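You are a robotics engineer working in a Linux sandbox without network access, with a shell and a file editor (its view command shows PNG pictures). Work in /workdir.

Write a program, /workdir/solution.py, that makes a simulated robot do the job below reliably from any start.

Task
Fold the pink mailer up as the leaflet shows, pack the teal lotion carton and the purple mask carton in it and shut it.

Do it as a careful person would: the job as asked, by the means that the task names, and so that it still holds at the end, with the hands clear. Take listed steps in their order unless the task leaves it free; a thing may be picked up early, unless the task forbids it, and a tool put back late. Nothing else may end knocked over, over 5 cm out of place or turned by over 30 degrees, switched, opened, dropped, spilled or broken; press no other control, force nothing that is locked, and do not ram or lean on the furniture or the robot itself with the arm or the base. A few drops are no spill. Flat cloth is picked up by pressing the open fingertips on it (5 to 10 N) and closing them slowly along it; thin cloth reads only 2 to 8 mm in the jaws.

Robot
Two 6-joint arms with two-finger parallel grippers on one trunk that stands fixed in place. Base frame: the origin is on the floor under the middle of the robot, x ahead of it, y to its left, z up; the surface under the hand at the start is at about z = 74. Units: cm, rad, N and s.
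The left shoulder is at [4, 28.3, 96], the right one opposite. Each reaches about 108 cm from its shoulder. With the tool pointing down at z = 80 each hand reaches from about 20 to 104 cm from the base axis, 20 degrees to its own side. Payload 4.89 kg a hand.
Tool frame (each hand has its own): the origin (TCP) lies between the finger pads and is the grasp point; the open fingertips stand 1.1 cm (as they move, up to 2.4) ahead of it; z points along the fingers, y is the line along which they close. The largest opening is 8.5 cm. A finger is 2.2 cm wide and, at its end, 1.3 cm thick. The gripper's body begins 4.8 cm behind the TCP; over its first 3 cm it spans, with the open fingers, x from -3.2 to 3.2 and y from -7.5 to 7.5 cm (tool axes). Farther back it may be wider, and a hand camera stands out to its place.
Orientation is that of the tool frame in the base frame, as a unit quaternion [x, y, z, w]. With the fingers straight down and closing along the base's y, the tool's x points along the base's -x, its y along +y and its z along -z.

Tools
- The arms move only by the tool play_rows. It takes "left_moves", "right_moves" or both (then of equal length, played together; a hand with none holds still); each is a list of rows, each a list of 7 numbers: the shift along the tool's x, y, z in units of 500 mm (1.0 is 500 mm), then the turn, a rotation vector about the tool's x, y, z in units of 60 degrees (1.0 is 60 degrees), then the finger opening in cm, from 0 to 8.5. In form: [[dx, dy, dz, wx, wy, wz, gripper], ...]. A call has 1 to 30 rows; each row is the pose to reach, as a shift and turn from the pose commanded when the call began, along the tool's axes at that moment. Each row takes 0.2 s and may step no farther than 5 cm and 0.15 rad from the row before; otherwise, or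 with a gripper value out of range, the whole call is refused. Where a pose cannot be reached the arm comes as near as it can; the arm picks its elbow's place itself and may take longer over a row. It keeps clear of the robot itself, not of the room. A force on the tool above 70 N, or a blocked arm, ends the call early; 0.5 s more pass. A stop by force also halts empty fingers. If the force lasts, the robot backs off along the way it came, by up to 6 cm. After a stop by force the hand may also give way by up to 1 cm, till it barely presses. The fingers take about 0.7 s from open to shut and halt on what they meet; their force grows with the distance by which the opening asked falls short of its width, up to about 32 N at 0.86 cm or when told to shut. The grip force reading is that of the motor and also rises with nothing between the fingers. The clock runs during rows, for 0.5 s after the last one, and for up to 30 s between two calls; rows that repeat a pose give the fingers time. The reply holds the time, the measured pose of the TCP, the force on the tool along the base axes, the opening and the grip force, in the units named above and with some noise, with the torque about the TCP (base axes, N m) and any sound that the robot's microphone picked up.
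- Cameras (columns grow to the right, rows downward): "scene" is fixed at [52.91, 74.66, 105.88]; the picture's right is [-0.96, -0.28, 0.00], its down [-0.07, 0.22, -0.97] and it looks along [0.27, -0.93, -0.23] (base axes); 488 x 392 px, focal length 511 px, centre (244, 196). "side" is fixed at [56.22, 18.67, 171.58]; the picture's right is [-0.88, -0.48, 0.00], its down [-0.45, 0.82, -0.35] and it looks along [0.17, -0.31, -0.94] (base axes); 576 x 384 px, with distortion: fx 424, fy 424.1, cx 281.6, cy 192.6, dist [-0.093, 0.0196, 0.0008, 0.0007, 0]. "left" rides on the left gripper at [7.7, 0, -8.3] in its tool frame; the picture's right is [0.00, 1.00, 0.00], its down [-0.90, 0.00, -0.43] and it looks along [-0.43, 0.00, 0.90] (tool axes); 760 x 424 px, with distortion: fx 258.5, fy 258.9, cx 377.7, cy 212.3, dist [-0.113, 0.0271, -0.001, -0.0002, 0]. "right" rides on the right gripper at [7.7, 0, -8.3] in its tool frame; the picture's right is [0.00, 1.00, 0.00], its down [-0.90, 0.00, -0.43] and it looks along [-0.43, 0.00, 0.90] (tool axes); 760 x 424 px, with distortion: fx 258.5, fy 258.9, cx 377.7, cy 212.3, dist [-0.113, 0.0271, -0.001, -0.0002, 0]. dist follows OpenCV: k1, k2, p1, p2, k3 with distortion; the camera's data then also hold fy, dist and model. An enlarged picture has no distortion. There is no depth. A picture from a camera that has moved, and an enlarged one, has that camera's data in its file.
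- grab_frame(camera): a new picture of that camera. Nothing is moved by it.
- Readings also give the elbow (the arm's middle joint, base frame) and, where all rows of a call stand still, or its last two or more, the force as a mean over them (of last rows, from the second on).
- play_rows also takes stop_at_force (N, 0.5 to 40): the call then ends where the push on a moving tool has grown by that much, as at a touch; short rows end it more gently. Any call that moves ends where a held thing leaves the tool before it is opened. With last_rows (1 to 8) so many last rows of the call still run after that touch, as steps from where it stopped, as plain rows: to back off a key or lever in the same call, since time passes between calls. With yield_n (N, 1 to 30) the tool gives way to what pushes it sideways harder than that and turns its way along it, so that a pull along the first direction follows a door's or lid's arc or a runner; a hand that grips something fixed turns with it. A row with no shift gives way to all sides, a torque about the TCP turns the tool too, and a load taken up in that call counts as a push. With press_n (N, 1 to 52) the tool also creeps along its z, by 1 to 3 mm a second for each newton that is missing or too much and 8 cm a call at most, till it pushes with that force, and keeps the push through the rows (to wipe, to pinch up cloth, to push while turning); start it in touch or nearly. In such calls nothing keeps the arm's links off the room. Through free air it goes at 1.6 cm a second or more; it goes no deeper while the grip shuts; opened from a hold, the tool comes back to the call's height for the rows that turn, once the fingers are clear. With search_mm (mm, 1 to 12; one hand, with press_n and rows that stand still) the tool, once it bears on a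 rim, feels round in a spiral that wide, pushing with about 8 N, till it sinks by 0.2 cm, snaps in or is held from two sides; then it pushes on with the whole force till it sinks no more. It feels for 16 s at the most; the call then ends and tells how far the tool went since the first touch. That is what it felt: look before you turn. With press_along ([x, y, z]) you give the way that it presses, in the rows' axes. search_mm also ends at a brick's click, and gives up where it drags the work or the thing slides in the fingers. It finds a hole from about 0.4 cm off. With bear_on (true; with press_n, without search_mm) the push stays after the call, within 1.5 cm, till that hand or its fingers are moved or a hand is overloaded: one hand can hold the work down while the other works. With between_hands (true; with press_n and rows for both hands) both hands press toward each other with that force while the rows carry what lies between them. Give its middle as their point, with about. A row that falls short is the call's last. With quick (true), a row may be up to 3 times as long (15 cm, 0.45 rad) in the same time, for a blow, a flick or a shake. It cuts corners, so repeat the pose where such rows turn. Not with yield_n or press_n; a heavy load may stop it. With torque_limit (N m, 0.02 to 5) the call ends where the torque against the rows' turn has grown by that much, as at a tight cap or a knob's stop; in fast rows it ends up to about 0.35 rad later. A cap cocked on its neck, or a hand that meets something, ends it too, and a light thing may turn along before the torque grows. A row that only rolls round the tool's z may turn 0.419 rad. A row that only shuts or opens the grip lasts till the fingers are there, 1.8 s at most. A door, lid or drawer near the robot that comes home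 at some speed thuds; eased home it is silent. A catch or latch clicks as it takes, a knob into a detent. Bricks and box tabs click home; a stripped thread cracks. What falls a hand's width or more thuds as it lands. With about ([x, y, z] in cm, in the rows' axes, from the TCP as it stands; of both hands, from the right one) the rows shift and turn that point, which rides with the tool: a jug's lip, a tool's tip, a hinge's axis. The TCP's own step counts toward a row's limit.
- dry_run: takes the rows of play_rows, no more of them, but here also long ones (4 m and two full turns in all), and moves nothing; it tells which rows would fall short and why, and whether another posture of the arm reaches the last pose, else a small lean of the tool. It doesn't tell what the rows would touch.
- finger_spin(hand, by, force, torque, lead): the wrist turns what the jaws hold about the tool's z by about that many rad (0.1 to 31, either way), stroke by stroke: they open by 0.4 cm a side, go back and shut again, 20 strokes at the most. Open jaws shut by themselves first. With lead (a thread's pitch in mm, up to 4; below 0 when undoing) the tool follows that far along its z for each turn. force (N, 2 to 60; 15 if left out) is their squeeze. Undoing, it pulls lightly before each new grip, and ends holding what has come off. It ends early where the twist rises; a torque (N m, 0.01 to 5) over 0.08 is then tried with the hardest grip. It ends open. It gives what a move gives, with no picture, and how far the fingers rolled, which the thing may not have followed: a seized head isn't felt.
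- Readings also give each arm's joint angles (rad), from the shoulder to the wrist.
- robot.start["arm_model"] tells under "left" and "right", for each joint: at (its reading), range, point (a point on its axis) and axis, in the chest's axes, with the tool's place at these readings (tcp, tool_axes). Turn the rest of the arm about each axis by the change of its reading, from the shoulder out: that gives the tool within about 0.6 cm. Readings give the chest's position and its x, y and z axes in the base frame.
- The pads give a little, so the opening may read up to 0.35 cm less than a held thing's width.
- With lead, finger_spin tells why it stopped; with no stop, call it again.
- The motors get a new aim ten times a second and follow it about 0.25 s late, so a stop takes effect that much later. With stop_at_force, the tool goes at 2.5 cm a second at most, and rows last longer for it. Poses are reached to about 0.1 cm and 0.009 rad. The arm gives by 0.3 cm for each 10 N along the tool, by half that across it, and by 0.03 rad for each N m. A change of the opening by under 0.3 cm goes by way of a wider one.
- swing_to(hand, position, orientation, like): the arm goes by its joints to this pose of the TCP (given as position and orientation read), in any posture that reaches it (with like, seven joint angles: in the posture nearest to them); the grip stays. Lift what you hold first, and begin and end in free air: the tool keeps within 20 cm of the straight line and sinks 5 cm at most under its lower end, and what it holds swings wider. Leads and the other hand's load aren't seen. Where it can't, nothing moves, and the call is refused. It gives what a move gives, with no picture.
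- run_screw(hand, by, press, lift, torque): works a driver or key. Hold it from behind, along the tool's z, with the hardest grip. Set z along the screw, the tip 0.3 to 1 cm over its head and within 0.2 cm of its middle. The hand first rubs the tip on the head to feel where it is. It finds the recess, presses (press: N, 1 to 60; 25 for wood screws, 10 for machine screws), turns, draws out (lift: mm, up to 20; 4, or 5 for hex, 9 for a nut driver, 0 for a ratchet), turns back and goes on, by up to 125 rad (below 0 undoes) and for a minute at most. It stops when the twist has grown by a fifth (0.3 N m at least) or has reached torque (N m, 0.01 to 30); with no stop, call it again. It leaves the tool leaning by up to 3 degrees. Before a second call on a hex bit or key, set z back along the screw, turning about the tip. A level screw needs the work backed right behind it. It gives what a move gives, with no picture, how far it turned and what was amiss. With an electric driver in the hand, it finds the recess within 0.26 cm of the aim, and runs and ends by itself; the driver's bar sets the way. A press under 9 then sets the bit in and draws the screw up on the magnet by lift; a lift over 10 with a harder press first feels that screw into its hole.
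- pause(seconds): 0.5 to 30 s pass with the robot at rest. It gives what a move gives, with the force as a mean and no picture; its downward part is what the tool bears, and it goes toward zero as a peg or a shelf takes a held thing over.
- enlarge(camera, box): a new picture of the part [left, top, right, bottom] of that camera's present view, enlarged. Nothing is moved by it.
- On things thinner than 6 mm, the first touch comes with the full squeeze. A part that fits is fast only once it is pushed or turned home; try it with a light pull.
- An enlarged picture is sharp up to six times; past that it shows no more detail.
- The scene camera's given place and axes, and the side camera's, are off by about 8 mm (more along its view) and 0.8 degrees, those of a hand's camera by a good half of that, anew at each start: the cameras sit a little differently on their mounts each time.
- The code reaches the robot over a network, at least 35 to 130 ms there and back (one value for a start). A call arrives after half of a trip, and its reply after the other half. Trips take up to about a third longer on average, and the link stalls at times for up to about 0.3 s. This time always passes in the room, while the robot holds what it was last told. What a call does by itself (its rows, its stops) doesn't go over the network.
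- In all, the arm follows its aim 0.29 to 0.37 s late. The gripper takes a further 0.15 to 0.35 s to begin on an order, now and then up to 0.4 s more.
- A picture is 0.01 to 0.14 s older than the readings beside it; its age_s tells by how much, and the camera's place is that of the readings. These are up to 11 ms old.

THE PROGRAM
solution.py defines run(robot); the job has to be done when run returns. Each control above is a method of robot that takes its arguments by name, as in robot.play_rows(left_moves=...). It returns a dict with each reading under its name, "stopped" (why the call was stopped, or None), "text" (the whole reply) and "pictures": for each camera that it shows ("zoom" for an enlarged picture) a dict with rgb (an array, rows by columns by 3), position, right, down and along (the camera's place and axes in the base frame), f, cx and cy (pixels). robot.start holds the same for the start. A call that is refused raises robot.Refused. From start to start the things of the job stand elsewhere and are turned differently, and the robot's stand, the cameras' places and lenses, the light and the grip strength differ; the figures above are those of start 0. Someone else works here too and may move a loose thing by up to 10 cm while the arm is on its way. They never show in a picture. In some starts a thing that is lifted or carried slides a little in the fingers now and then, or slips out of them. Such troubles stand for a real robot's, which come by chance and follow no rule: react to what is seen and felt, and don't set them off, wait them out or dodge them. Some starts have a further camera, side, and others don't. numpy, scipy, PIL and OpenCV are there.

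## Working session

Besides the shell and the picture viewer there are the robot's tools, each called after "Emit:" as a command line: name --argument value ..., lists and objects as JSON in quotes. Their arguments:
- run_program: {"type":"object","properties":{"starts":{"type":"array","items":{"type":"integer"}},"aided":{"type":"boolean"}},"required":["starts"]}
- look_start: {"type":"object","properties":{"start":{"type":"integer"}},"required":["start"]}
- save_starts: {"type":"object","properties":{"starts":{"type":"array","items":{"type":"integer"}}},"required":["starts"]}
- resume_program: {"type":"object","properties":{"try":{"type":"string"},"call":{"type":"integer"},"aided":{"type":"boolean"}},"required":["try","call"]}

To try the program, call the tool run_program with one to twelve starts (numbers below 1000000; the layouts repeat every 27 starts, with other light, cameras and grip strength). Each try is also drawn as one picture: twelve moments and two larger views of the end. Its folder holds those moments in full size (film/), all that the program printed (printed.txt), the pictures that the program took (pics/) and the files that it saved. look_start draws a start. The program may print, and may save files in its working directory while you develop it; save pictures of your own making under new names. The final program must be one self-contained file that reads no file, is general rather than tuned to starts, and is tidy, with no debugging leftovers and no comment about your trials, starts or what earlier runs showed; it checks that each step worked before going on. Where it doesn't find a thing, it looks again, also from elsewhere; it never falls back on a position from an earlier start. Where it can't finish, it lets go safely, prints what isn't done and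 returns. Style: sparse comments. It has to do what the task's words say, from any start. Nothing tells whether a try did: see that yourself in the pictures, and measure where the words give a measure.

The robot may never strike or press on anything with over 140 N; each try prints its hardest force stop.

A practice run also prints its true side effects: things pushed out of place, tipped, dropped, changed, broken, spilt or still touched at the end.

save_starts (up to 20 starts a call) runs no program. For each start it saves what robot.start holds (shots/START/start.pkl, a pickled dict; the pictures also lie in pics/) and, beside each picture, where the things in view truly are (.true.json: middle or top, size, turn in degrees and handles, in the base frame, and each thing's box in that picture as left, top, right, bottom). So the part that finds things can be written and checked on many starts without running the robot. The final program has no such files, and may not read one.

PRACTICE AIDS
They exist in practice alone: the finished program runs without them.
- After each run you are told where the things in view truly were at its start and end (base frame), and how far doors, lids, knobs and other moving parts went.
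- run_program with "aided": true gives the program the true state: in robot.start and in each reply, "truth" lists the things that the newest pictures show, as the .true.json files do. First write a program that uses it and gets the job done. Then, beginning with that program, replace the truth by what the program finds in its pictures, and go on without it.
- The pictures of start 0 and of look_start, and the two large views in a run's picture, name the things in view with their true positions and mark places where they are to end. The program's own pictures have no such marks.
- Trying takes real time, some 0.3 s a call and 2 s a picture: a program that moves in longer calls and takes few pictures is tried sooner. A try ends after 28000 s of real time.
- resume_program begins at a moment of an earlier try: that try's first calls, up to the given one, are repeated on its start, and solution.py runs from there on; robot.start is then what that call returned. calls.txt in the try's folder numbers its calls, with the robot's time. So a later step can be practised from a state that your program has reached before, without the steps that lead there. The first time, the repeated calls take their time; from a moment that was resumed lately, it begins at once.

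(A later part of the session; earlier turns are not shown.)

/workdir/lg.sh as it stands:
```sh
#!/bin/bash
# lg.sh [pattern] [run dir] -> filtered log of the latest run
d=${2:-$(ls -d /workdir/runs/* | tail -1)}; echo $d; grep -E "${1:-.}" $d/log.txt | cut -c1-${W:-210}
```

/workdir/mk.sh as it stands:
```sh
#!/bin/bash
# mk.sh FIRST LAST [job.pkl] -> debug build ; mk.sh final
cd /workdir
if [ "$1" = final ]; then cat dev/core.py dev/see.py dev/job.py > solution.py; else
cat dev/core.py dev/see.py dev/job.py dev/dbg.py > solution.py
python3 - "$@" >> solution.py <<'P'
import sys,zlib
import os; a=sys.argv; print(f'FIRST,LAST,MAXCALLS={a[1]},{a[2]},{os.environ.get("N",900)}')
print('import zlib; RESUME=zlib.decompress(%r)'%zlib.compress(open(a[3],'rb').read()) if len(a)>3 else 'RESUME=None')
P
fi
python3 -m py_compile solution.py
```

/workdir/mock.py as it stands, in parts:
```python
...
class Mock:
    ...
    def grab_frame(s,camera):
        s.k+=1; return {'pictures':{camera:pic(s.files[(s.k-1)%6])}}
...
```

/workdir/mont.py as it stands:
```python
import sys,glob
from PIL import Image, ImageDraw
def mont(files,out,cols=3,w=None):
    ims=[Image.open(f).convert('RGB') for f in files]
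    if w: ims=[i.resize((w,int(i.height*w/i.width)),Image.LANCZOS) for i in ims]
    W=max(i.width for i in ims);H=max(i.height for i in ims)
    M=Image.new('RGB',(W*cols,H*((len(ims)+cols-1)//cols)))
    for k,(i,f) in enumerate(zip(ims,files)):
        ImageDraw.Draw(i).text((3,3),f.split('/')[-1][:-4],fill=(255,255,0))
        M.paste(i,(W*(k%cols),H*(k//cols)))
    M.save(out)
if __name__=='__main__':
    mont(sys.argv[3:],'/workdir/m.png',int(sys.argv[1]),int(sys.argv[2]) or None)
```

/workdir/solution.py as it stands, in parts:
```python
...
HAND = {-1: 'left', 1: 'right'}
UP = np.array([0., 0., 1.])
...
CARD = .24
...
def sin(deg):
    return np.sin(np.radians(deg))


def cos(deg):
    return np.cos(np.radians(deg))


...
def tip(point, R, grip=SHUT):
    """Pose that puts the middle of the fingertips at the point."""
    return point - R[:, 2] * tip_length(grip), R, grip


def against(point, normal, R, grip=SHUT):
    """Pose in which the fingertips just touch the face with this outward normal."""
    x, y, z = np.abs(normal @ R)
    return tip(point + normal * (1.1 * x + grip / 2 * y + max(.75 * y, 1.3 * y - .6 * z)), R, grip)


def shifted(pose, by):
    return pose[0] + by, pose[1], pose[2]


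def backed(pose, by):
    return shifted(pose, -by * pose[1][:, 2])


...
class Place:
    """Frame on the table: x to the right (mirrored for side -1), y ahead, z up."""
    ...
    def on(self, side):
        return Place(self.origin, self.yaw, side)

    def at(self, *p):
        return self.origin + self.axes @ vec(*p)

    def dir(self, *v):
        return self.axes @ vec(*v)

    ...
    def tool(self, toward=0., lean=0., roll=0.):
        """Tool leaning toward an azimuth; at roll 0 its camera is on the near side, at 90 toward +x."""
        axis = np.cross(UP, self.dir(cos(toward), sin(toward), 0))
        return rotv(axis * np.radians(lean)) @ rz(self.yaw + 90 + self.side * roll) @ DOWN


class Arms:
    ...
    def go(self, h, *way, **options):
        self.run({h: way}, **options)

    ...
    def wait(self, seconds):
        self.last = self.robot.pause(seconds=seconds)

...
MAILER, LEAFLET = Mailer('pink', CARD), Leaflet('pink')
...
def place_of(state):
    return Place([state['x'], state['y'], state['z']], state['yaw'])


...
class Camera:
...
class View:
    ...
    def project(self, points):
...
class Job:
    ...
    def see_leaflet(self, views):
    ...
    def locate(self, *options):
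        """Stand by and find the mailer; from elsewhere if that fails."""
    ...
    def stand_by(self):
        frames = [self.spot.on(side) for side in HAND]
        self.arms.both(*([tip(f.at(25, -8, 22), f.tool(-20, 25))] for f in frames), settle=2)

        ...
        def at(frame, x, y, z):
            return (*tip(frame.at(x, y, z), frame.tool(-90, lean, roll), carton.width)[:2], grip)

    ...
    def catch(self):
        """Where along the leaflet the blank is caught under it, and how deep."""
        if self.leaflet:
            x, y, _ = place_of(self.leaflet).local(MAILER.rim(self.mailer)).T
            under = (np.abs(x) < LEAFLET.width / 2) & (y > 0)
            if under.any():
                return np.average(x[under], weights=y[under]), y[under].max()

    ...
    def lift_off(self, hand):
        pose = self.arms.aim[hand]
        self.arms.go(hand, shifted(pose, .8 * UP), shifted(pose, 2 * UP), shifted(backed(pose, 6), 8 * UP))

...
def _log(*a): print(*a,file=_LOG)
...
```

Emit:
run_program --starts '[0]' --aided true

```text
start 0: the program crashed; ended at 192 s after 101 calls; force stops 0; side effects: none; picture: runs/037_start0/film.png
truly, at the start (base frame, cm): pink mailer middle [77.7, -6.1, 74.3], turned -59.0 degrees; teal lotion carton middle [76.9, 20.4, 74.9], turned -165.0 degrees; pink mailer inside top [78.0, -5.9, 74.4], turned -59.0 degrees; purple mask carton middle [69.4, -35.1, 74.9], turned -21.0 degrees; pink mailer left inner wall middle [68.1, 9.8, 74.1], turned to 0.0 degrees (shut 90.0, open 0.0); pink mailer left wall top middle [69.8, 6.9, 74.1], turned to 0.1 degrees (shut 90.0, open 0.0); pink mailer right front ear middle [76.4, -19.5, 74.4], turned to -0.0 degrees (shut 90.0, open 0.0); pink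 mailer left outer wall middle [71.5, 4.0, 74.1], turned to 0.7 degrees (shut 90.0, open 0.0); pink mailer front wall middle [70.7, -10.4, 74.3], turned to 0.0 degrees (shut 90.0, open 0.0); pink mailer left front ear middle [65.2, -1.1, 74.2], turned to 0.9 degrees (shut 90.0, open 0.0); pink mailer left back ear middle [79.0, 7.2, 74.2], turned to 0.9 degrees (shut 90.0, open 0.0); teal colour bowl middle [70.3, -53.0, 76.6], turned 20.0 degrees; pink mailer right outer wall middle [83.9, -16.3, 74.4], turned to -0.6 degrees (shut 90.0, open 0.0); pink mailer right wall top middle [85.6, -19.2, 74.4], turned to -0.2 degrees (shut 90.0, open 0.0); pink mailer right inner wall middle [87.3, -22.0, 74.4], turned to -0.1 degrees (shut 90.0, open 0.0); clamp bar middle [78.0, 44.8, 75.4], turned 0.0 degrees
truly, at the end (base frame, cm): pink mailer middle [84.7, 1.1, 74.3], turned -61.0 degrees; teal lotion carton middle [76.2, 28.0, 74.9], turned 180.0 degrees; pink mailer inside top [85.0, 1.3, 74.4], turned -61.0 degrees; purple mask carton middle [70.3, -40.0, 74.9], turned 0.0 degrees; pink mailer right front ear middle [82.8, -12.2, 74.4], turned to 0.2 degrees (shut 90.0, open 0.0); teal colour bowl middle [70.3, -53.0, 76.6], turned 20.0 degrees; pink mailer left inner wall middle [75.7, 17.4, 74.1], turned to -0.0 degrees (shut 90.0, open 0.0); pink mailer front wall middle [77.5, -2.8, 74.3], turned to 0.5 degrees (shut 90.0, open 0.0); pink mailer left wall top middle [77.3, 14.5, 74.1], turned to 0.1 degrees (shut 90.0, open 0.0); clamp bar middle [78.0, 44.8, 75.4], turned 0.0 degrees; pink mailer left front ear middle [72.4, 6.6, 74.2], turned to 0.8 degrees (shut 90.0, open 0.0); pink mailer left outer wall middle [78.9, 11.5, 74.1], turned to 0.7 degrees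 (shut 90.0, open 0.0); clamp bar middle [78.0, 49.0, 75.4], turned 0.0 degrees; bar rest middle [78.0, 49.0, 74.5], turned 0.0 degrees; pink mailer right outer wall middle [90.4, -9.3, 74.4], turned to -0.6 degrees (shut 90.0, open 0.0); pink mailer right wall top middle [92.0, -12.3, 74.4], turned to -0.1 degrees (shut 90.0, open 0.0)
truly, parts that move: pink mailer left inner wall turns from 90 (shut) to 0 (open) degrees: 0 at the start, -0.1 to 0.3 on the way, -0 at the end; pink mailer left wall top turns from 90 (shut) to 0 (open) degrees: 0.1 at the start, -0.4 to 0.1 on the way, 0.1 at the end; pink mailer right front ear turns from 90 (shut) to 0 (open) degrees: -0 at the start, -0 to 0.2 on the way, 0.2 at the end; pink mailer left outer wall turns from 90 (shut) to 0 (open) degrees: 0.7 at the start, 0.2 to 0.9 on the way, 0.7 at the end; pink mailer front wall turns from 90 (shut) to 0 (open) degrees: 0 at the start, 0 to 0.8 on the way, 0.5 at the end; pink mailer left front ear turns from 90 (shut) to 0 (open) degrees: 0.9 at the start, 0.6 to 0.9 on the way, 0.8 at the end; pink mailer left back ear turns from 90 (shut) to 0 (open) degrees: 0.9 at the start, 0.8 to 1.4 on the way, 1.1 at the end; pink mailer right outer wall turns from 90 (shut) to 0 (open) degrees: -0.6 at the start, -2 to 0.3 on the way, -0.6 at the end
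slide the blank to the edge: could not free the blank from the leaflet
call limit
```

```bash
cd /workdir && W=170 ./lg.sh 'slide|PRINT|push_l|LEAF|lift_off' | head -60
```

```text
/workdir/runs/037_start0
  LEAF True [np.float64(0.9)] [100.23 -0.58] -88.6  (np.float64(-3.254729586469906), np.float64(3.4612216413229175))
  LEAF True [np.float64(1.06)] [100.22 -0.60] -88.8  (np.float64(-3.417314794621847), np.float64(3.7913907953358703))
#45 t81 slide:867 l[68.8 12.9 88. ] r[ 85.1 -21.8  87.9] lF[ 0. -0.  0.]g0.00 rF[1. 0. 1.]g0.00 | [77.7, -4.5, 74.2] -64 t1 rw=-1   
#48 t83 slide:869 l[68.8 12.9 79.4] r[ 85.2 -21.7  79.5] lF[0. 0. 0.]g0.00 rF[-0. -0.  0.]g0.00 | [77.7, -4.5, 74.2] -64 t1 rw=-1   
#49 t85 slide:870 l[68.8 12.9 77.6] r[ 85.1 -21.6  77.6] lF[0. 0. 1.]g0.00 rF[1. 0. 0.]g0.00 | [77.7, -4.4, 74.2] -64 t1 rw=-1   
#50 t87 slide:872 l[68.9 12.9 76.8] r[ 85.2 -21.7  76.8] lF[-2. -1. 18.]g0.00 rF[-3. -0. 19.]g0.00 | [77.7, -4.5, 74.2] -64 t0 ro=-2 rw=-1   
#51 t89 slide:873 l[64.6 12.9 76.8] r[ 80.8 -21.9  76.8] lF[ 8. -0. 16.]g0.00 rF[ 5. -0. 16.]g0.00 | [74.7, -4.6, 74.2] -64 t1 ro=-2 rw=-1   
#52 t92 slide:875 l[64.1 12.9 86.8] r[ 80.4 -21.7  86.9] lF[-0.  0.  1.]g0.00 rF[-0.  1.  0.]g0.00 | [74.6, -4.6, 74.2] -64 t1 rw=-1   
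  LEAF True [np.float64(1.02)] [97.16 -0.62] -89.7  (np.float64(-3.1786627994063488), np.float64(3.9164174384922252))
#56 t100 push_leaflet:897 r[79.1  0.6 77.6] lF[-0.  0. -0.]g0.00 rF[-0. -0. -0.]g0.00 | [74.6, -4.5, 74.2] -65 t1 rw=-1   
#57 t102 push_leaflet:898 r[79.2  0.4 76.6] lF[ 0.  0. -0.]g0.00 rF[-2. -3. 18.]g0.00 | [74.7, -4.5, 74.2] -64 t0 L=2   
#59 t108 push_leaflet:900 l[94.2  3.4 78.2] lF[0. 1. 0.]g0.00 rF[ -2. -10.  27.]g0.00 | [75.2, -4.8, 74.2] -61 t0 L=2 T=-1   
#60 t110 push_leaflet:902 l[96.2  3.4 78.2] lF[0. 0. 0.]g0.00 rF[ 3.  4. 16.]g0.00 | [75.3, -4.8, 74.2] -61 t0 L=2 T=-1   
#61 t112 push_leaflet:902 l[97.1  3.4 78.6] lF[-2. -0.  3.]g0.00 rF[-1.  4. 18.]g0.00 | [75.7, -4.7, 74.2] -61 t0 L=1 lbe=1 rw=-1   
#62 t113 push_leaflet:902 l[98.   3.4 78.6] lF[-6.  1.  4.]g0.00 rF[ 1. -2. 20.]g0.00 | [76.4, -4.3, 74.2] -61 t0 L=1 lbe=1 rw=-1   
#63 t114 push_leaflet:902 l[99.   3.5 78.7] lF[-8.  0.  6.]g0.00 rF[ 1. -3. 22.]g0.00 | [77.2, -4.1, 74.2] -62 t0 lbe=1 rw=-2   
#64 t116 push_leaflet:902 l[100.    3.4  78.7] lF[-9.  2.  5.]g0.00 rF[ 0. -4. 23.]g0.00 | [78.1, -3.8, 74.2] -62 t0 lbe=1 rw=-1   
#65 t117 push_leaflet:902 l[101.    3.4  78.7] lF[-11.   4.   8.]g0.00 rF[-10. -23.  44.]g0.00 | [78.9, -3.6, 74.2] -63 t0 lbe=1 rw=-1   
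#66 t120 push_leaflet:903 l[97.8  5.4 92.8] lF[1. 0. 0.]g0.00 rF[ -2. -11.  31.]g0.00 | [79.1, -3.5, 74.1] -62 t0 lbe=1   
#67 t122 lift_off:995 r[79.1 -4.  87. ] lF[ 0.  0. -0.]g0.00 rF[-1. -0.  0.]g0.00 | [79.1, -3.4, 74.2] -63 t1 T=1 lbe=1   
  LEAF True [np.float64(1.01)] [101.90 1.06] -91.3  (np.float64(-3.031206495831198), np.float64(3.4443763758529626))
#71 t132 push_leaflet:897 r[83.9  2.8 76.7] lF[-0. -0.  0.]g0.00 rF[-1. -2.  8.]g0.00 | [79.1, -2.9, 74.2] -64 t0 L=1 lbe=1 rw=-1   
#72 t134 push_leaflet:898 r[84.   2.7 76.6] lF[ 0.  0. -0.]g0.00 rF[-3. -6. 25.]g0.00 | [79.2, -2.8, 74.2] -64 t0 L=2 lbe=1   
#74 t141 push_leaflet:900 l[99.   5.  78.3] lF[-1. -1. -0.]g0.00 rF[-1. -2. 26.]g0.00 | [79.5, -2.8, 74.2] -62 t0 L=2 T=-2 lbe=1   
#75 t143 push_leaflet:902 l[101.    4.9  78.5] lF[-3.  1.  4.]g0.00 rF[ -3. -10.  28.]g0.00 | [79.6, -2.8, 74.2] -61 t0 L=1 lbe=1 rw=-1   
#76 t144 push_leaflet:902 l[101.8   4.9  78.5] lF[-5.  3.  5.]g0.00 rF[ -3. -10.  27.]g0.00 | [80.1, -2.5, 74.2] -62 t0 L=1 lbe=1 rw=-1   
#77 t145 push_leaflet:902 l[102.8   4.9  78.5] lF[-3.  0.  4.]g0.00 rF[-1. -5. 24.]g0.00 | [80.8, -2.3, 74.2] -62 t0 L=1 lbe=1   
#78 t147 push_leaflet:902 l[103.7   4.9  78.6] lF[-5.  2.  4.]g0.00 rF[ -3. -10.  27.]g0.00 | [81.5, -2.0, 74.2] -62 t0 L=1 lbe=1   
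#79 t148 push_leaflet:902 l[104.6   4.8  78.6] lF[-6.  1.  5.]g0.00 rF[ 1. -3. 24.]g0.00 | [82.3, -1.7, 74.2] -63 t0 lbe=1   
#80 t149 push_leaflet:902 l[105.2   4.8  78.6] lF[-1. -0.  3.]g0.00 rF[ 2.  4. 16.]g0.00 | [82.8, -1.5, 74.2] -63 t0 lbe=1    left hand out of reach, approached as far as
#81 t151 push_leaflet:903 l[101.8   6.9  92.8] lF[-2. -0.  0.]g0.00 rF[-2. -8. 27.]g0.00 | [83.0, -1.2, 74.1] -62 t0 lbe=1   
#82 t154 lift_off:995 r[83.9 -1.5 87. ] lF[-0.  0.  0.]g0.00 rF[-0. -0.  0.]g0.00 | [83.0, -1.1, 74.3] -62 t1 T=1 lbe=1   
  LEAF True [np.float64(1.06)] [106.15 3.07] -92.4  (np.float64(-3.058008474981151), np.float64(3.040608002138388))
#86 t164 push_leaflet:897 r[88.2  5.2 76.7] lF[-0.  1. -1.]g0.00 rF[ -5. -14.  20.]g0.00 | [83.0, -0.7, 74.2] -64 t0 L=1 lbe=1 rw=-1   
#87 t166 push_leaflet:898 r[88.4  5.  76.6] lF[ 0. -0. -0.]g0.00 rF[-3. -5. 25.]g0.00 | [83.1, -0.6, 74.2] -63 t0 L=2 T=-2 lbe=1   
#89 t173 push_leaflet:900 l[103.3   7.2  78. ] lF[-0.  1.  0.]g0.00 rF[ 4. -2. 25.]g0.00 | [83.5, -0.5, 74.2] -61 t0 L=2 T=-2 lbe=1   
#90 t175 push_leaflet:902 l[105.3   7.1  78.2] lF[-4.  1.  5.]g0.00 rF[ -5. -15.  33.]g0.00 | [83.7, -0.5, 74.2] -61 t0 L=1 lbe=1 rw=-1   
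#91 t176 push_leaflet:902 l[105.8   7.   78.2] lF[-2.  1.  4.]g0.00 rF[ 1. -6. 20.]g0.00 | [84.1, -0.1, 74.2] -61 t0 L=1 lbe=1 rw=-1   
#92 t177 push_leaflet:902 l[105.9   7.   78.1] lF[-2.  1.  3.]g0.00 rF[-2. -4. 22.]g0.00 | [84.3, 0.2, 74.2] -62 t0 L=1 lbe=1 rw=-1    left hand out of reach, approached 
#93 t178 push_leaflet:902 l[105.9   7.   78. ] lF[-3.  1.  3.]g0.00 rF[-4. -9. 27.]g0.00 | [84.4, 0.5, 74.2] -62 t0 L=2 T=-1 lbe=1 rw=-1    left hand out of reach, approa
#94 t179 push_leaflet:902 l[105.9   7.1  78. ] lF[0. 1. 1.]g0.00 rF[ -4. -15.  34.]g0.00 | [84.5, 0.6, 74.2] -62 t0 L=2 T=-2 lbe=1 rw=-1    left hand out of reach, approa
#95 t180 push_leaflet:902 l[105.9   7.1  78. ] lF[-0. -0. -0.]g0.00 rF[-0. -7. 28.]g0.00 | [84.5, 0.7, 74.2] -61 t0 L=2 T=-2 lbe=1    left hand out of reach, approached a
#96 t183 push_leaflet:903 l[102.5   9.2  92.4] lF[-0.  0.  1.]g0.00 rF[ 1.  2. 18.]g0.00 | [84.7, 0.7, 74.2] -61 t0 L=2 rbe=1 lbe=1   
#97 t185 lift_off:995 r[88.  1. 87.] lF[-1.  0.  0.]g0.00 rF[-0. -0.  0.]g0.00 | [84.6, 0.8, 74.3] -60 t1 T=1 lbe=1 rw=-2   
  LEAF True [np.float64(1.03)] [107.39 6.11] -88.9  (np.float64(-2.9441120112151475), np.float64(3.3493510182326567))
PRINT slide the blank to the edge: could not free the blank from the leaflet
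```

```bash
cd /workdir && sed -n 50,58p runs/037_start0/calls.txt; grep -E "^#5[2-6]" runs/037_start0/log.txt | cut -c1-80
cat > dev/x1.py <<'P'
def experiment(self):
    arms=self.arms; self.see_leaflet(self.views)
    board,(along,depth)=place_of(self.leaflet),self.catch()
    board = Place(board.at(np.clip(along, -18, 18), 0, 0), board.yaw)
    side = -1 if board.origin[1] > 0 else 1
    pusher, holder = HAND[side], HAND[-side]
    hold = against(board.at(0,-22,CARD), UP, board.on(-side).tool(0, 22, 0))
    normal, height = board.dir(0, -sin(LEAFLET.slope), cos(LEAFLET.slope)), 2.
    push = against(board.at(0, height * cos(LEAFLET.slope), .4 + height * sin(LEAFLET.slope)), normal, board.on(side).tool(-45, 42))
    arms.go(holder, shifted(hold, 10 * UP), shifted(hold, 1 * UP), settle=1)
    arms.go(holder, shifted(hold, -1 * UP), step=.4, settle=4)
    arms.go(holder, shifted(hold, -2.1 * UP), step=.3, settle=4)
    arms.go(pusher, shifted(push, board.dir(0, -3, 9)), shifted(push, board.dir(0, -2, 0)), step=2.5, settle=1)
    for k in np.arange(0,5.1,.8):
        arms.go(pusher, shifted(push, board.dir(0, k, 0)), step=.3, settle=3)
    arms.wait(3); arms.wait(3)
    arms.go(pusher, backed(arms.aim[pusher], 4), shifted(backed(arms.aim[pusher], 6), 10 * UP), step=2.5)
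    self.lift_off(holder); self.locate(); self.see_leaflet(self.views)
Job.steps=lambda self: iter([('x',lambda:experiment(self))])
P
./mk.sh 0 0 runs/037_start0/job1.pkl; cat dev/x1.py >> solution.py
```

```text
50 86.8 s play_rows
51 89.4 s play_rows
52 91.5 s play_rows
53 94.3 s play_rows
54 94.5 s grab_frame
55 94.7 s grab_frame
56 99.6 s play_rows
57 101.8 s play_rows
58 101.9 s grab_frame
#52 t92 slide:875 l[64.1 12.9 86.8] r[ 80.4 -21.7  86.9] lF[-0.  0.  1.]g0.00 rF
#53 t94 stand_by:678 l[57.4 25.9 98.1] r[ 57.5 -25.9  98.2] lF[-0.  0. -0.]g0.00
#56 t100 push_leaflet:897 r[79.1  0.6 77.6] lF[-0.  0. -0.]g0.00 rF[-0. -0. -0.]
```

Emit:
resume_program --try "037_start0" --call 53 --aided true

```text
start 0: the program ran to its end; ended at 123 s after 12 calls; force stops 1, the hardest at 70 N; side effects: none; picture: runs/038_start0/film.png
truly, at the start (base frame, cm): pink mailer middle [77.7, -6.1, 74.3], turned -59.0 degrees; teal lotion carton middle [76.9, 20.4, 74.9], turned -165.0 degrees; pink mailer inside top [78.0, -5.9, 74.4], turned -59.0 degrees; purple mask carton middle [69.4, -35.1, 74.9], turned -21.0 degrees; pink mailer left inner wall middle [68.1, 9.8, 74.1], turned to 0.0 degrees (shut 90.0, open 0.0); pink mailer left wall top middle [69.8, 6.9, 74.1], turned to 0.1 degrees (shut 90.0, open 0.0); pink mailer right front ear middle [76.4, -19.5, 74.4], turned to -0.0 degrees (shut 90.0, open 0.0); pink mailer left outer wall middle [71.5, 4.0, 74.1], turned to 0.7 degrees (shut 90.0, open 0.0); pink mailer front wall middle [70.7, -10.4, 74.3], turned to 0.0 degrees (shut 90.0, open 0.0); pink mailer left front ear middle [65.2, -1.1, 74.2], turned to 0.9 degrees (shut 90.0, open 0.0); pink mailer left back ear middle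 [79.0, 7.2, 74.2], turned to 0.9 degrees (shut 90.0, open 0.0); teal colour bowl middle [70.3, -53.0, 76.6], turned 20.0 degrees; pink mailer right outer wall middle [83.9, -16.3, 74.4], turned to -0.6 degrees (shut 90.0, open 0.0); pink mailer right wall top middle [85.6, -19.2, 74.4], turned to -0.2 degrees (shut 90.0, open 0.0); pink mailer right inner wall middle [87.3, -22.0, 74.4], turned to -0.1 degrees (shut 90.0, open 0.0); clamp bar middle [78.0, 44.8, 75.4], turned 0.0 degrees
truly, at the end (base frame, cm): pink mailer middle [75.5, -4.1, 74.2], turned -63.0 degrees; teal lotion carton middle [76.1, 28.0, 74.9], turned -180.0 degrees; pink mailer inside top [75.9, -3.9, 74.4], turned -63.0 degrees; purple mask carton middle [70.4, -40.0, 74.9], turned 0.0 degrees; mailer leaflet middle [107.5, 0.3, 87.3], turned -91.0 degrees; pink mailer tuck flap middle [96.9, 6.7, 74.4], turned to 0.9 degrees (shut 90.0, open 0.0); pink mailer back wall middle [82.9, -0.4, 74.2], turned to -0.0 degrees (shut 90.0, open 0.0); pink mailer lid middle [90.0, 3.2, 74.3], turned to 0.4 degrees (shut 90.0, open 0.0); pink mailer front wall middle [68.2, -7.7, 74.3], turned to 0.4 degrees (shut 90.0, open 0.0); pink mailer left outer wall middle [70.2, 6.6, 74.2], turned to 0.6 degrees (shut 90.0, open 0.0); pink mailer left back ear middle [77.9, 9.2, 74.2], turned to 0.8 degrees (shut 90.0, open 0.0); pink mailer left lid wing middle [85.6, 12.1, 74.2], turned to 0.6 degrees (shut 90.0, open 0.0); pink mailer left front ear middle [63.5, 1.9, 74.2], turned to 0.8 degrees (shut 90.0, open 0.0); pink mailer left wall top middle [68.7, 9.6, 74.2], turned to -0.1 degrees (shut 90.0, open 0.0); pink mailer right lid wing middle [94.5, -5.6, 74.3], turned to -1.8 degrees (shut 90.0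, open 0.0); pink mailer right outer wall middle [80.9, -14.7, 74.3], turned to -0.6 degrees (shut 90.0, open 0.0)
truly, parts that move: pink mailer left inner wall turns from 90 (shut) to 0 (open) degrees: 0 at the start, 0 to 0.4 on the way, 0.1 at the end; pink mailer left wall top turns from 90 (shut) to 0 (open) degrees: 0.1 at the start, -0.5 to 0.1 on the way, -0.1 at the end; pink mailer right front ear turns from 90 (shut) to 0 (open) degrees: -0 at the start, -0 to -0 on the way, -0 at the end; pink mailer left outer wall turns from 90 (shut) to 0 (open) degrees: 0.7 at the start, 0.4 to 0.9 on the way, 0.6 at the end; pink mailer front wall turns from 90 (shut) to 0 (open) degrees: 0 at the start, 0 to 0.4 on the way, 0.4 at the end; pink mailer left front ear turns from 90 (shut) to 0 (open) degrees: 0.9 at the start, 0.7 to 0.9 on the way, 0.8 at the end; pink mailer left back ear turns from 90 (shut) to 0 (open) degrees: 0.9 at the start, 0.8 to 0.9 on the way, 0.8 at the end; pink mailer right outer wall turns from 90 (shut) to 0 (open) degrees: -0.6 at the start, -2 to 0.2 on the way, -0.6 at the end
Stopped: a move was stopped: stopped in row 1 (right hand): the force on the tool passed its limit at 70 N (the readings are from after the stop); the commanded pose is now the measured one. Not done: x.
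```

```bash
cd /workdir && W=170 ./lg.sh 'exper|PRINT|LEAF|lift_off' | head -30
```

```text
/workdir/runs/038_start0
  LEAF True [np.float64(1.0)] [97.15 -0.60] -89.9  (np.float64(-3.1233417421144796), np.float64(3.911147213260996))
#4 t100 experiment:1334 r[75.   1.6 77.8] lF[0. 1. 0.]g0.02 rF[0. 0. 1.]g0.00 | [74.6, -4.5, 74.2] -65 t1    
#5 t102 experiment:1335 r[75.   1.4 76.6] lF[-0. -0. -0.]g0.02 rF[-4. -3. 17.]g0.00 | [74.6, -4.5, 74.2] -65 t0    
#6 t105 experiment:1336 r[75.2  1.5 76.5] lF[ 0. -0. -0.]g0.02 rF[-8. -6. 35.]g0.00 | [74.7, -4.5, 74.1] -64 t0    
#7 t111 experiment:1337 l[94.3  3.7 78.5] lF[ 1. -1. -1.]g0.02 rF[-13. -12.  48.]g0.00 | [74.9, -4.6, 74.1] -63 t0 T=-1 rw=-1   
#8 t114 experiment:1339 l[96.3  3.6 78.5] lF[-0.  0. -0.]g0.02 rF[-7. -6. 35.]g0.00 | [74.9, -4.7, 74.1] -63 t0 T=-1 rw=-1   
#9 t116 experiment:1339 l[97.   3.7 78.7] lF[-7.  1.  5.]g0.02 rF[-6. -7. 35.]g0.00 | [75.2, -4.7, 74.2] -62 t0 rw=-1   
#10 t116 experiment:1339 l[97.   3.8 78.8] lF[-2.  1.  5.]g0.02 rF[-6.  0. 14.]g0.59 | [75.3, -4.7, 74.2] -62 t0 rw=-1   STOP stopped in row 1 (right hand): the force on 
PRINT Stopped: a move was stopped: stopped in row 1 (right hand): the force on the tool passed its limit at 70 N (the readings are from after the stop); the commanded pos
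```

```bash
cd /workdir && cat > dev/x2.py <<'P'
def experiment(self):
    arms=self.arms; self.see_leaflet(self.views)
    board,(along,depth)=place_of(self.leaflet),self.catch()
    def zoom(cam,p,r):
        pic=self.robot.grab_frame(camera=cam)['pictures'][cam]
        u=View(pic,self.cameras.get(cam) or Camera()).project(p[None])[0]
        self.robot.enlarge(camera=cam,box=[int(u[0]-r*1.4),int(u[1]-r),int(u[0]+r*1.4),int(u[1]+r)])
    zoom('scene',board.at(-21,4,1),36); zoom('scene',board.at(along,0,0),30)
    hold = against(board.at(along,-22,CARD), UP, board.on(1).tool(0, 22, 0))
    arms.go('right', shifted(hold, 10 * UP), shifted(hold, 1 * UP), settle=1)
    arms.go('right', shifted(hold, -1.3 * UP), step=.4, settle=4)
    for k in range(8):
        arms.wait(.5); _log('FT',arms.last['right_ft_force'],arms.last['right_mean force'],arms.last['right_position'])
    self.lift_off('right'); self.stand_by()
    arms.go('left',tip(board.at(-30,-3,14),board.on(-1).tool(-20,40,-110)),tip(board.at(-30,-3,6),board.on(-1).tool(-20,40,-110)),settle=3)
    zoom('left',board.at(-21,2,0),45)
Job.steps=lambda self: iter([('x',lambda:experiment(self))])
P
./mk.sh 0 0 runs/037_start0/job1.pkl; cat dev/x2.py >> solution.py; grep -h "F\[" runs/030_start5/printed.txt | head -12 | cut -c1-200
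```

```text
t335 held [62.1, -3.9, 74.1] -88 t0 F=91 lfe=90 li=98 lo=90 lt=82 lbe=89 B=87 rfe=90 ri=95 rt=84 ro=90 lF[-1.2  0.8 12. ]g0.33 rF[0.  0.1 0.1]g0.00
t342 wing 21 [62.1, -3.9, 74.2] -88 t0 F=91 rw=11 lfe=90 li=98 lo=90 lt=82 lbe=90 rt=84 B=91 rbe=90 ro=90 ri=95 lF[-1.6  0.3 13.2]g0.33 rF[ 2.1 -0.5 -0.3]g0.00
t344 wing 53 [62.1, -3.9, 74.1] -88 t0 F=91 rw=45 lfe=90 li=98 lo=90 lt=82 rt=84 lbe=90 B=91 ro=90 ri=95 rbe=90 lF[-3.7  1.7 14.2]g0.33 rF[ 1.4 -2.   0.9]g0.00
t346 wing 85 [62.1, -3.9, 74.1] -88 t0 F=91 rw=84 lfe=90 li=98 lo=90 lt=82 rt=84 lbe=90 ri=95 ro=90 B=91 rfe=90 lF[-4.2  1.7 14.6]g0.33 rF[ 1.  -0.8 -0.9]g0.00
t348 wing 116 [62.1, -3.9, 74.1] -88 t0 F=91 rw=119 lfe=90 li=98 lo=90 lt=82 rt=84 lbe=90 L=2 ri=95 ro=90 lF[-4.8  1.9 14.9]g0.33 rF[ 0.  -1.2 -0.1]g0.00
t350 wing 148 [62.1, -3.9, 74.1] -88 t0 F=91 rw=152 lfe=90 li=98 L=-2 lo=90 lt=82 rt=84 lbe=90 ri=95 B=91 lF[-1.3  0.7 13.3]g0.30 rF[ 0.  -0.9  0.3]g0.00
t352 wing 180 [62.1, -3.8, 74.1] -88 t0 F=91 rw=168 L=-4 lfe=90 li=98 lo=90 lt=82 lbe=89 rt=84 B=85 rbe=89 lF[ 0.   1.  14.4]g0.30 rF[-0.7  0.3  0.6]g0.00
t356 wing held [62.2, -3.9, 74.1] -88 t0 F=91 rw=165 lfe=90 L=-4 li=98 lo=90 lt=82 rt=84 lbe=89 B=84 rbe=89 lF[-1.1  0.5 13.3]g0.30 rF[-0.6 -0.1  0.1]g0.00
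t361 wing free [62.2, -3.9, 74.1] -88 t0 F=91 lfe=90 li=98 lo=90 lt=82 lbe=89 B=84 rfe=90 ri=95 rw=95 rt=84 ro=90 lF[ 0.9 -1.6 11.5]g0.30 rF[ 0.4 -0.7 -0.2]g0.00
t376 held [62.0, -3.9, 74.1] -88 t0 F=91 rfe=90 ri=95 rt=84 ro=90 rbe=89 B=84 rw=95 lfe=90 li=98 lt=82 lo=90 lF[0.1 0.1 0. ]g0.00 rF[-3.3 -0.2 12.1]g0.28
t383 wing 21 [62.0, -3.8, 74.1] -88 t0 F=91 lw=11 rfe=90 ri=95 rt=84 ro=90 rbe=90 lt=82 rw=95 B=91 lbe=90 lo=90 lF[1.1 1.2 1. ]g0.00 rF[-4.3 -1.6 14.1]g0.29
t385 wing 53 [62.0, -3.8, 74.1] -88 t0 lw=45 F=91 rfe=90 ri=95 rt=84 ro=90 lt=82 rbe=90 rw=95 lo=90 li=98 lbe=90 lF[ 2.   1.6 -1.5]g0.00 rF[-4.  -1.7 14.5]g0.29
```

Emit:
resume_program --try "037_start0" --call 53

```text
start 0: the program ran to its end; ended at 100 s after 7 calls; force stops 0; side effects: none; picture: runs/039_start0/film.png
truly, at the start (base frame, cm): pink mailer middle [77.7, -6.1, 74.3], turned -59.0 degrees; teal lotion carton middle [76.9, 20.4, 74.9], turned -165.0 degrees; pink mailer inside top [78.0, -5.9, 74.4], turned -59.0 degrees; purple mask carton middle [69.4, -35.1, 74.9], turned -21.0 degrees; pink mailer left inner wall middle [68.1, 9.8, 74.1], turned to 0.0 degrees (shut 90.0, open 0.0); pink mailer left wall top middle [69.8, 6.9, 74.1], turned to 0.1 degrees (shut 90.0, open 0.0); pink mailer right front ear middle [76.4, -19.5, 74.4], turned to -0.0 degrees (shut 90.0, open 0.0); pink mailer left outer wall middle [71.5, 4.0, 74.1], turned to 0.7 degrees (shut 90.0, open 0.0); pink mailer front wall middle [70.7, -10.4, 74.3], turned to 0.0 degrees (shut 90.0, open 0.0); pink mailer left front ear middle [65.2, -1.1, 74.2], turned to 0.9 degrees (shut 90.0, open 0.0); pink mailer left back ear middle [79.0, 7.2, 74.2], turned to 0.9 degrees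 (shut 90.0, open 0.0); teal colour bowl middle [70.3, -53.0, 76.6], turned 20.0 degrees; pink mailer right outer wall middle [83.9, -16.3, 74.4], turned to -0.6 degrees (shut 90.0, open 0.0); pink mailer right wall top middle [85.6, -19.2, 74.4], turned to -0.2 degrees (shut 90.0, open 0.0); pink mailer right inner wall middle [87.3, -22.0, 74.4], turned to -0.1 degrees (shut 90.0, open 0.0); clamp bar middle [78.0, 44.8, 75.4], turned 0.0 degrees
truly, at the end (base frame, cm): pink mailer middle [74.6, -4.5, 74.2], turned -65.0 degrees; teal lotion carton middle [76.1, 28.0, 74.9], turned -180.0 degrees; pink mailer inside top [74.9, -4.3, 74.4], turned -65.0 degrees; purple mask carton middle [70.4, -40.0, 74.9], turned 0.0 degrees; pink mailer right front ear middle [71.9, -17.6, 74.3], turned to -0.0 degrees (shut 90.0, open 0.0); pink mailer left inner wall middle [66.6, 12.3, 74.2], turned to 0.1 degrees (shut 90.0, open 0.0); pink mailer left wall top middle [68.0, 9.3, 74.1], turned to -0.0 degrees (shut 90.0, open 0.0); pink mailer front wall middle [67.2, -8.0, 74.2], turned to 0.1 degrees (shut 90.0, open 0.0); teal colour bowl middle [70.3, -53.0, 76.6], turned 20.0 degrees; clamp bar middle [78.0, 44.8, 75.4], turned 0.0 degrees; pink mailer left outer wall middle [69.5, 6.3, 74.1], turned to 0.6 degrees (shut 90.0, open 0.0); pink mailer right wall top middle [81.1, -18.3, 74.3], turned to -0.1 degrees (shut 90.0, open 0.0); pink mailer right outer wall middle [79.7, -15.2, 74.3], turned to -0.6 degrees (shut 90.0, open 0.0); pink mailer right inner wall middle [82.5, -21.3, 74.3], turned to 0.2 degrees (shut 90.0, open 0.0); pink mailer left front ear middle [62.7, 1.8, 74.2], turned to 0.7 degrees (shut 90.0, open 0.0); clamp bar middle [78.0, 49.0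, 75.4], turned 0.0 degrees
truly, parts that move: pink mailer left inner wall turns from 90 (shut) to 0 (open) degrees: 0 at the start, 0 to 0.1 on the way, 0.1 at the end; pink mailer left wall top turns from 90 (shut) to 0 (open) degrees: 0.1 at the start, -0 to 0.1 on the way, -0 at the end; pink mailer right front ear turns from 90 (shut) to 0 (open) degrees: -0 at the start, -0 to -0 on the way, -0 at the end; pink mailer left outer wall turns from 90 (shut) to 0 (open) degrees: 0.7 at the start, 0.5 to 0.7 on the way, 0.6 at the end; pink mailer front wall turns from 90 (shut) to 0 (open) degrees: 0 at the start, 0 to 0.1 on the way, 0.1 at the end; pink mailer left front ear turns from 90 (shut) to 0 (open) degrees: 0.9 at the start, 0.7 to 0.9 on the way, 0.7 at the end; pink mailer left back ear turns from 90 (shut) to 0 (open) degrees: 0.9 at the start, 0.8 to 0.9 on the way, 0.8 at the end; pink mailer right outer wall turns from 90 (shut) to 0 (open) degrees: -0.6 at the start, -0.6 to -0.6 on the way, -0.6 at the end
Stopped: -28 is not a number from 0 to 488. Not done: x.
```

```bash
cd /workdir && W=130 ./lg.sh '^FT|PRINT' | head -30; d=$(ls -d runs/* | tail -1); ls $d/pics | grep png | tr '\n' ' '; python3 mont.py 2 760 $d/pics/*zoom*.png $(ls $d/pics/*left.png | tail -1)
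```

```text
/workdir/runs/039_start0
PRINT Stopped: -28 is not a number from 0 to 488. Not done: x.
070_left.png 071_right.png 072_scene.png Traceback (most recent call last):
  File "/workdir/mont.py", line 13, in <module>
    mont(sys.argv[3:],'/workdir/m.png',int(sys.argv[1]),int(sys.argv[2]) or None)
    ~~~~^^^^^^^^^^^^^^^^^^^^^^^^^^^^^^^^^^^^^^^^^^^^^^^^^^^^^^^^^^^^^^^^^^^^^^^^^
  File "/workdir/mont.py", line 4, in mont
    ims=[Image.open(f).convert('RGB') for f in files]
         ~~~~~~~~~~^^^
    fp = builtins.open(filename, "rb")
FileNotFoundError: [Errno 2] No such file or directory: 'runs/039_start0/pics/*zoom*.png'
```

View /workdir/m.png

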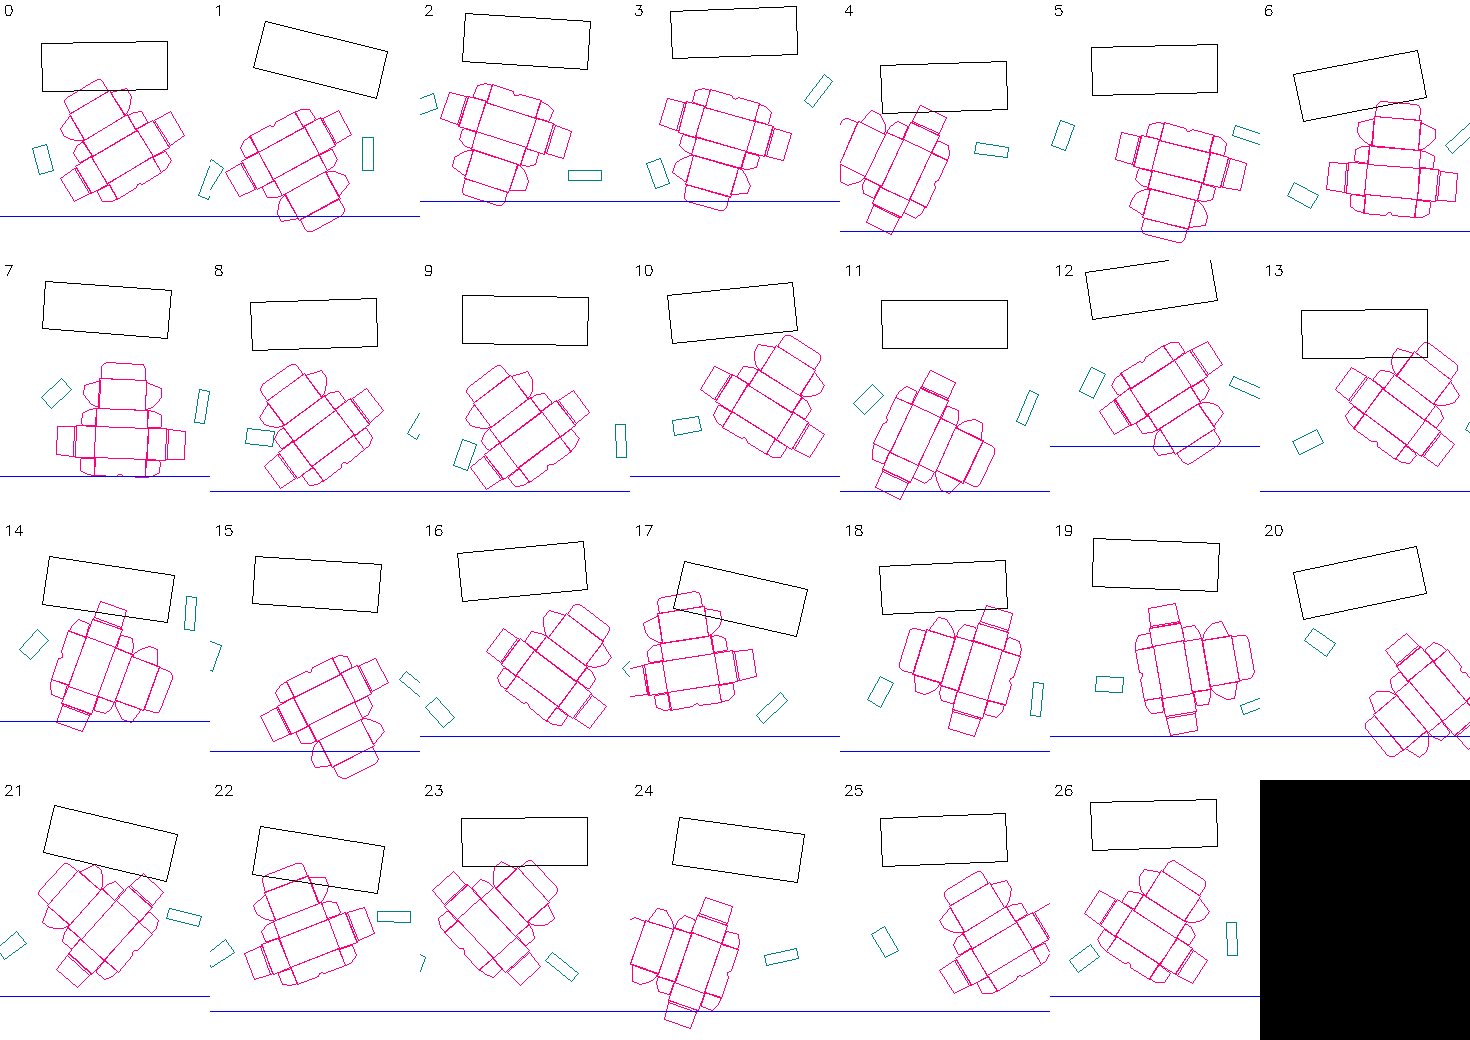

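```bash
cd /workdir && python3 - <<'P'
s=open('dev/x2.py').read()
s=s.replace("        self.robot.enlarge(","        H,W=pic['rgb'].shape[:2]; u=np.clip(u,[r*1.4+1,r+1],[W-r*1.4-1,H-r-1])\n        self.robot.enlarge(")
open('dev/x2.py','w').write(s)
P
./mk.sh 0 0 runs/037_start0/job1.pkl; cat dev/x2.py >> solution.py; rm m.png
```

```text
(no output)
```

Emit:
resume_program --try "037_start0" --call 53 --aided true

```text
start 0: the program ran to its end; ended at 123 s after 22 calls; force stops 0; side effects: none; picture: runs/040_start0/film.png
truly, at the start (base frame, cm): pink mailer middle [77.7, -6.1, 74.3], turned -59.0 degrees; teal lotion carton middle [76.9, 20.4, 74.9], turned -165.0 degrees; pink mailer inside top [78.0, -5.9, 74.4], turned -59.0 degrees; purple mask carton middle [69.4, -35.1, 74.9], turned -21.0 degrees; pink mailer left inner wall middle [68.1, 9.8, 74.1], turned to 0.0 degrees (shut 90.0, open 0.0); pink mailer left wall top middle [69.8, 6.9, 74.1], turned to 0.1 degrees (shut 90.0, open 0.0); pink mailer right front ear middle [76.4, -19.5, 74.4], turned to -0.0 degrees (shut 90.0, open 0.0); pink mailer left outer wall middle [71.5, 4.0, 74.1], turned to 0.7 degrees (shut 90.0, open 0.0); pink mailer front wall middle [70.7, -10.4, 74.3], turned to 0.0 degrees (shut 90.0, open 0.0); pink mailer left front ear middle [65.2, -1.1, 74.2], turned to 0.9 degrees (shut 90.0, open 0.0); pink mailer left back ear middle [79.0, 7.2, 74.2], turned to 0.9 degrees (shut 90.0, open 0.0); teal colour bowl middle [70.3, -53.0, 76.6], turned 20.0 degrees; pink mailer right outer wall middle [83.9, -16.3, 74.4], turned to -0.6 degrees (shut 90.0, open 0.0); pink mailer right wall top middle [85.6, -19.2, 74.4], turned to -0.2 degrees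 (shut 90.0, open 0.0); pink mailer right inner wall middle [87.3, -22.0, 74.4], turned to -0.1 degrees (shut 90.0, open 0.0); clamp bar middle [78.0, 44.8, 75.4], turned 0.0 degrees
truly, at the end (base frame, cm): pink mailer middle [74.5, -4.4, 74.2], turned -66.0 degrees; teal lotion carton middle [76.1, 28.0, 74.9], turned -180.0 degrees; pink mailer inside top [74.9, -4.2, 74.4], turned -66.0 degrees; purple mask carton middle [70.4, -40.0, 74.9], turned 0.0 degrees; clamp bar middle [78.0, 44.8, 75.4], turned 0.0 degrees; pink mailer left lid wing middle [85.3, 11.3, 74.2], turned to 0.6 degrees (shut 90.0, open 0.0); clamp bar middle [78.0, 49.0, 75.4], turned 0.0 degrees; bar rest middle [78.0, 49.0, 74.5], turned 0.0 degrees; pink mailer tuck flap middle [96.3, 5.4, 74.4], turned to 0.9 degrees (shut 90.0, open 0.0); clamp bar middle [78.0, 53.2, 75.4], turned 0.0 degrees; pink mailer left back ear middle [77.5, 8.7, 74.2], turned to 1.0 degrees (shut 90.0, open 0.0); pink mailer right front ear middle [71.6, -17.5, 74.4], turned to -0.0 degrees (shut 90.0, open 0.0); pink mailer lid middle [89.4, 2.3, 74.3], turned to 0.4 degrees (shut 90.0, open 0.0); pink mailer front wall middle [67.1, -7.7, 74.3], turned to 0.2 degrees (shut 90.0, open 0.0); pink mailer left inner wall middle [66.9, 12.6, 74.2], turned to 0.1 degrees (shut 90.0, open 0.0); mailer leaflet middle [106.6, -0.8, 87.3], turned -90.0 degrees
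truly, parts that move: pink mailer left inner wall turns from 90 (shut) to 0 (open) degrees: 0 at the start, 0 to 0.1 on the way, 0.1 at the end; pink mailer left wall top turns from 90 (shut) to 0 (open) degrees: 0.1 at the start, -0 to 0.1 on the way, -0 at the end; pink mailer right front ear turns from 90 (shut) to 0 (open) degrees: -0 at the start, -0 to -0 on the way, -0 at the end; pink mailer left outer wall turns from 90 (shut) to 0 (open) degrees: 0.7 at the start, 0.4 to 0.7 on the way, 0.6 at the end; pink mailer front wall turns from 90 (shut) to 0 (open) degrees: 0 at the start, 0 to 0.2 on the way, 0.2 at the end; pink mailer left front ear turns from 90 (shut) to 0 (open) degrees: 0.9 at the start, 0.7 to 0.9 on the way, 0.7 at the end; pink mailer left back ear turns from 90 (shut) to 0 (open) degrees: 0.9 at the start, 0.8 to 1 on the way, 1 at the end; pink mailer right outer wall turns from 90 (shut) to 0 (open) degrees: -0.6 at the start, -0.6 to 0.2 on the way, -0.6 at the end
The mailer is folded, packed and shut.
```

```bash
cd /workdir && W=130 ./lg.sh '^FT|PRINT' | head -30; d=$(ls -d runs/* | tail -1); ls $d/pics | grep png | tr '\n' ' '; python3 mont.py 2 700 $d/pics/*zoom*.png $(ls $d/pics/*left.png | tail -1)
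```

```text
/workdir/runs/040_start0
FT [0.3, 0.7, 10.1] [-5.09, -4.8, 21.77] [75.08, 1.48, 76.57]
FT [-4.8, -5.5, 22.3] [-5.17, -5.3, 22.36] [75.07, 1.47, 76.57]
FT [-8.2, -9.2, 31.5] [-4.65, -4.96, 21.34] [75.13, 1.51, 76.57]
FT [-1.5, -1.1, 15.5] [-4.58, -4.83, 21.27] [75.1, 1.49, 76.58]
FT [-0.1, 1.1, 7.2] [-5.05, -5.38, 22.95] [75.05, 1.44, 76.59]
FT [-12.0, -12.1, 37.3] [-4.55, -4.55, 21.61] [75.08, 1.47, 76.58]
FT [-8.2, -8.2, 25.9] [-4.66, -5.39, 21.77] [75.06, 1.45, 76.58]
FT [-4.8, -4.3, 21.4] [-5.08, -4.86, 21.64] [75.07, 1.46, 76.59]
PRINT The mailer is folded, packed and shut.
070_left.png 071_right.png 072_scene.png 073_zoom.png 074_scene.png 075_zoom.png 092_left.png 093_zoom.png 
```

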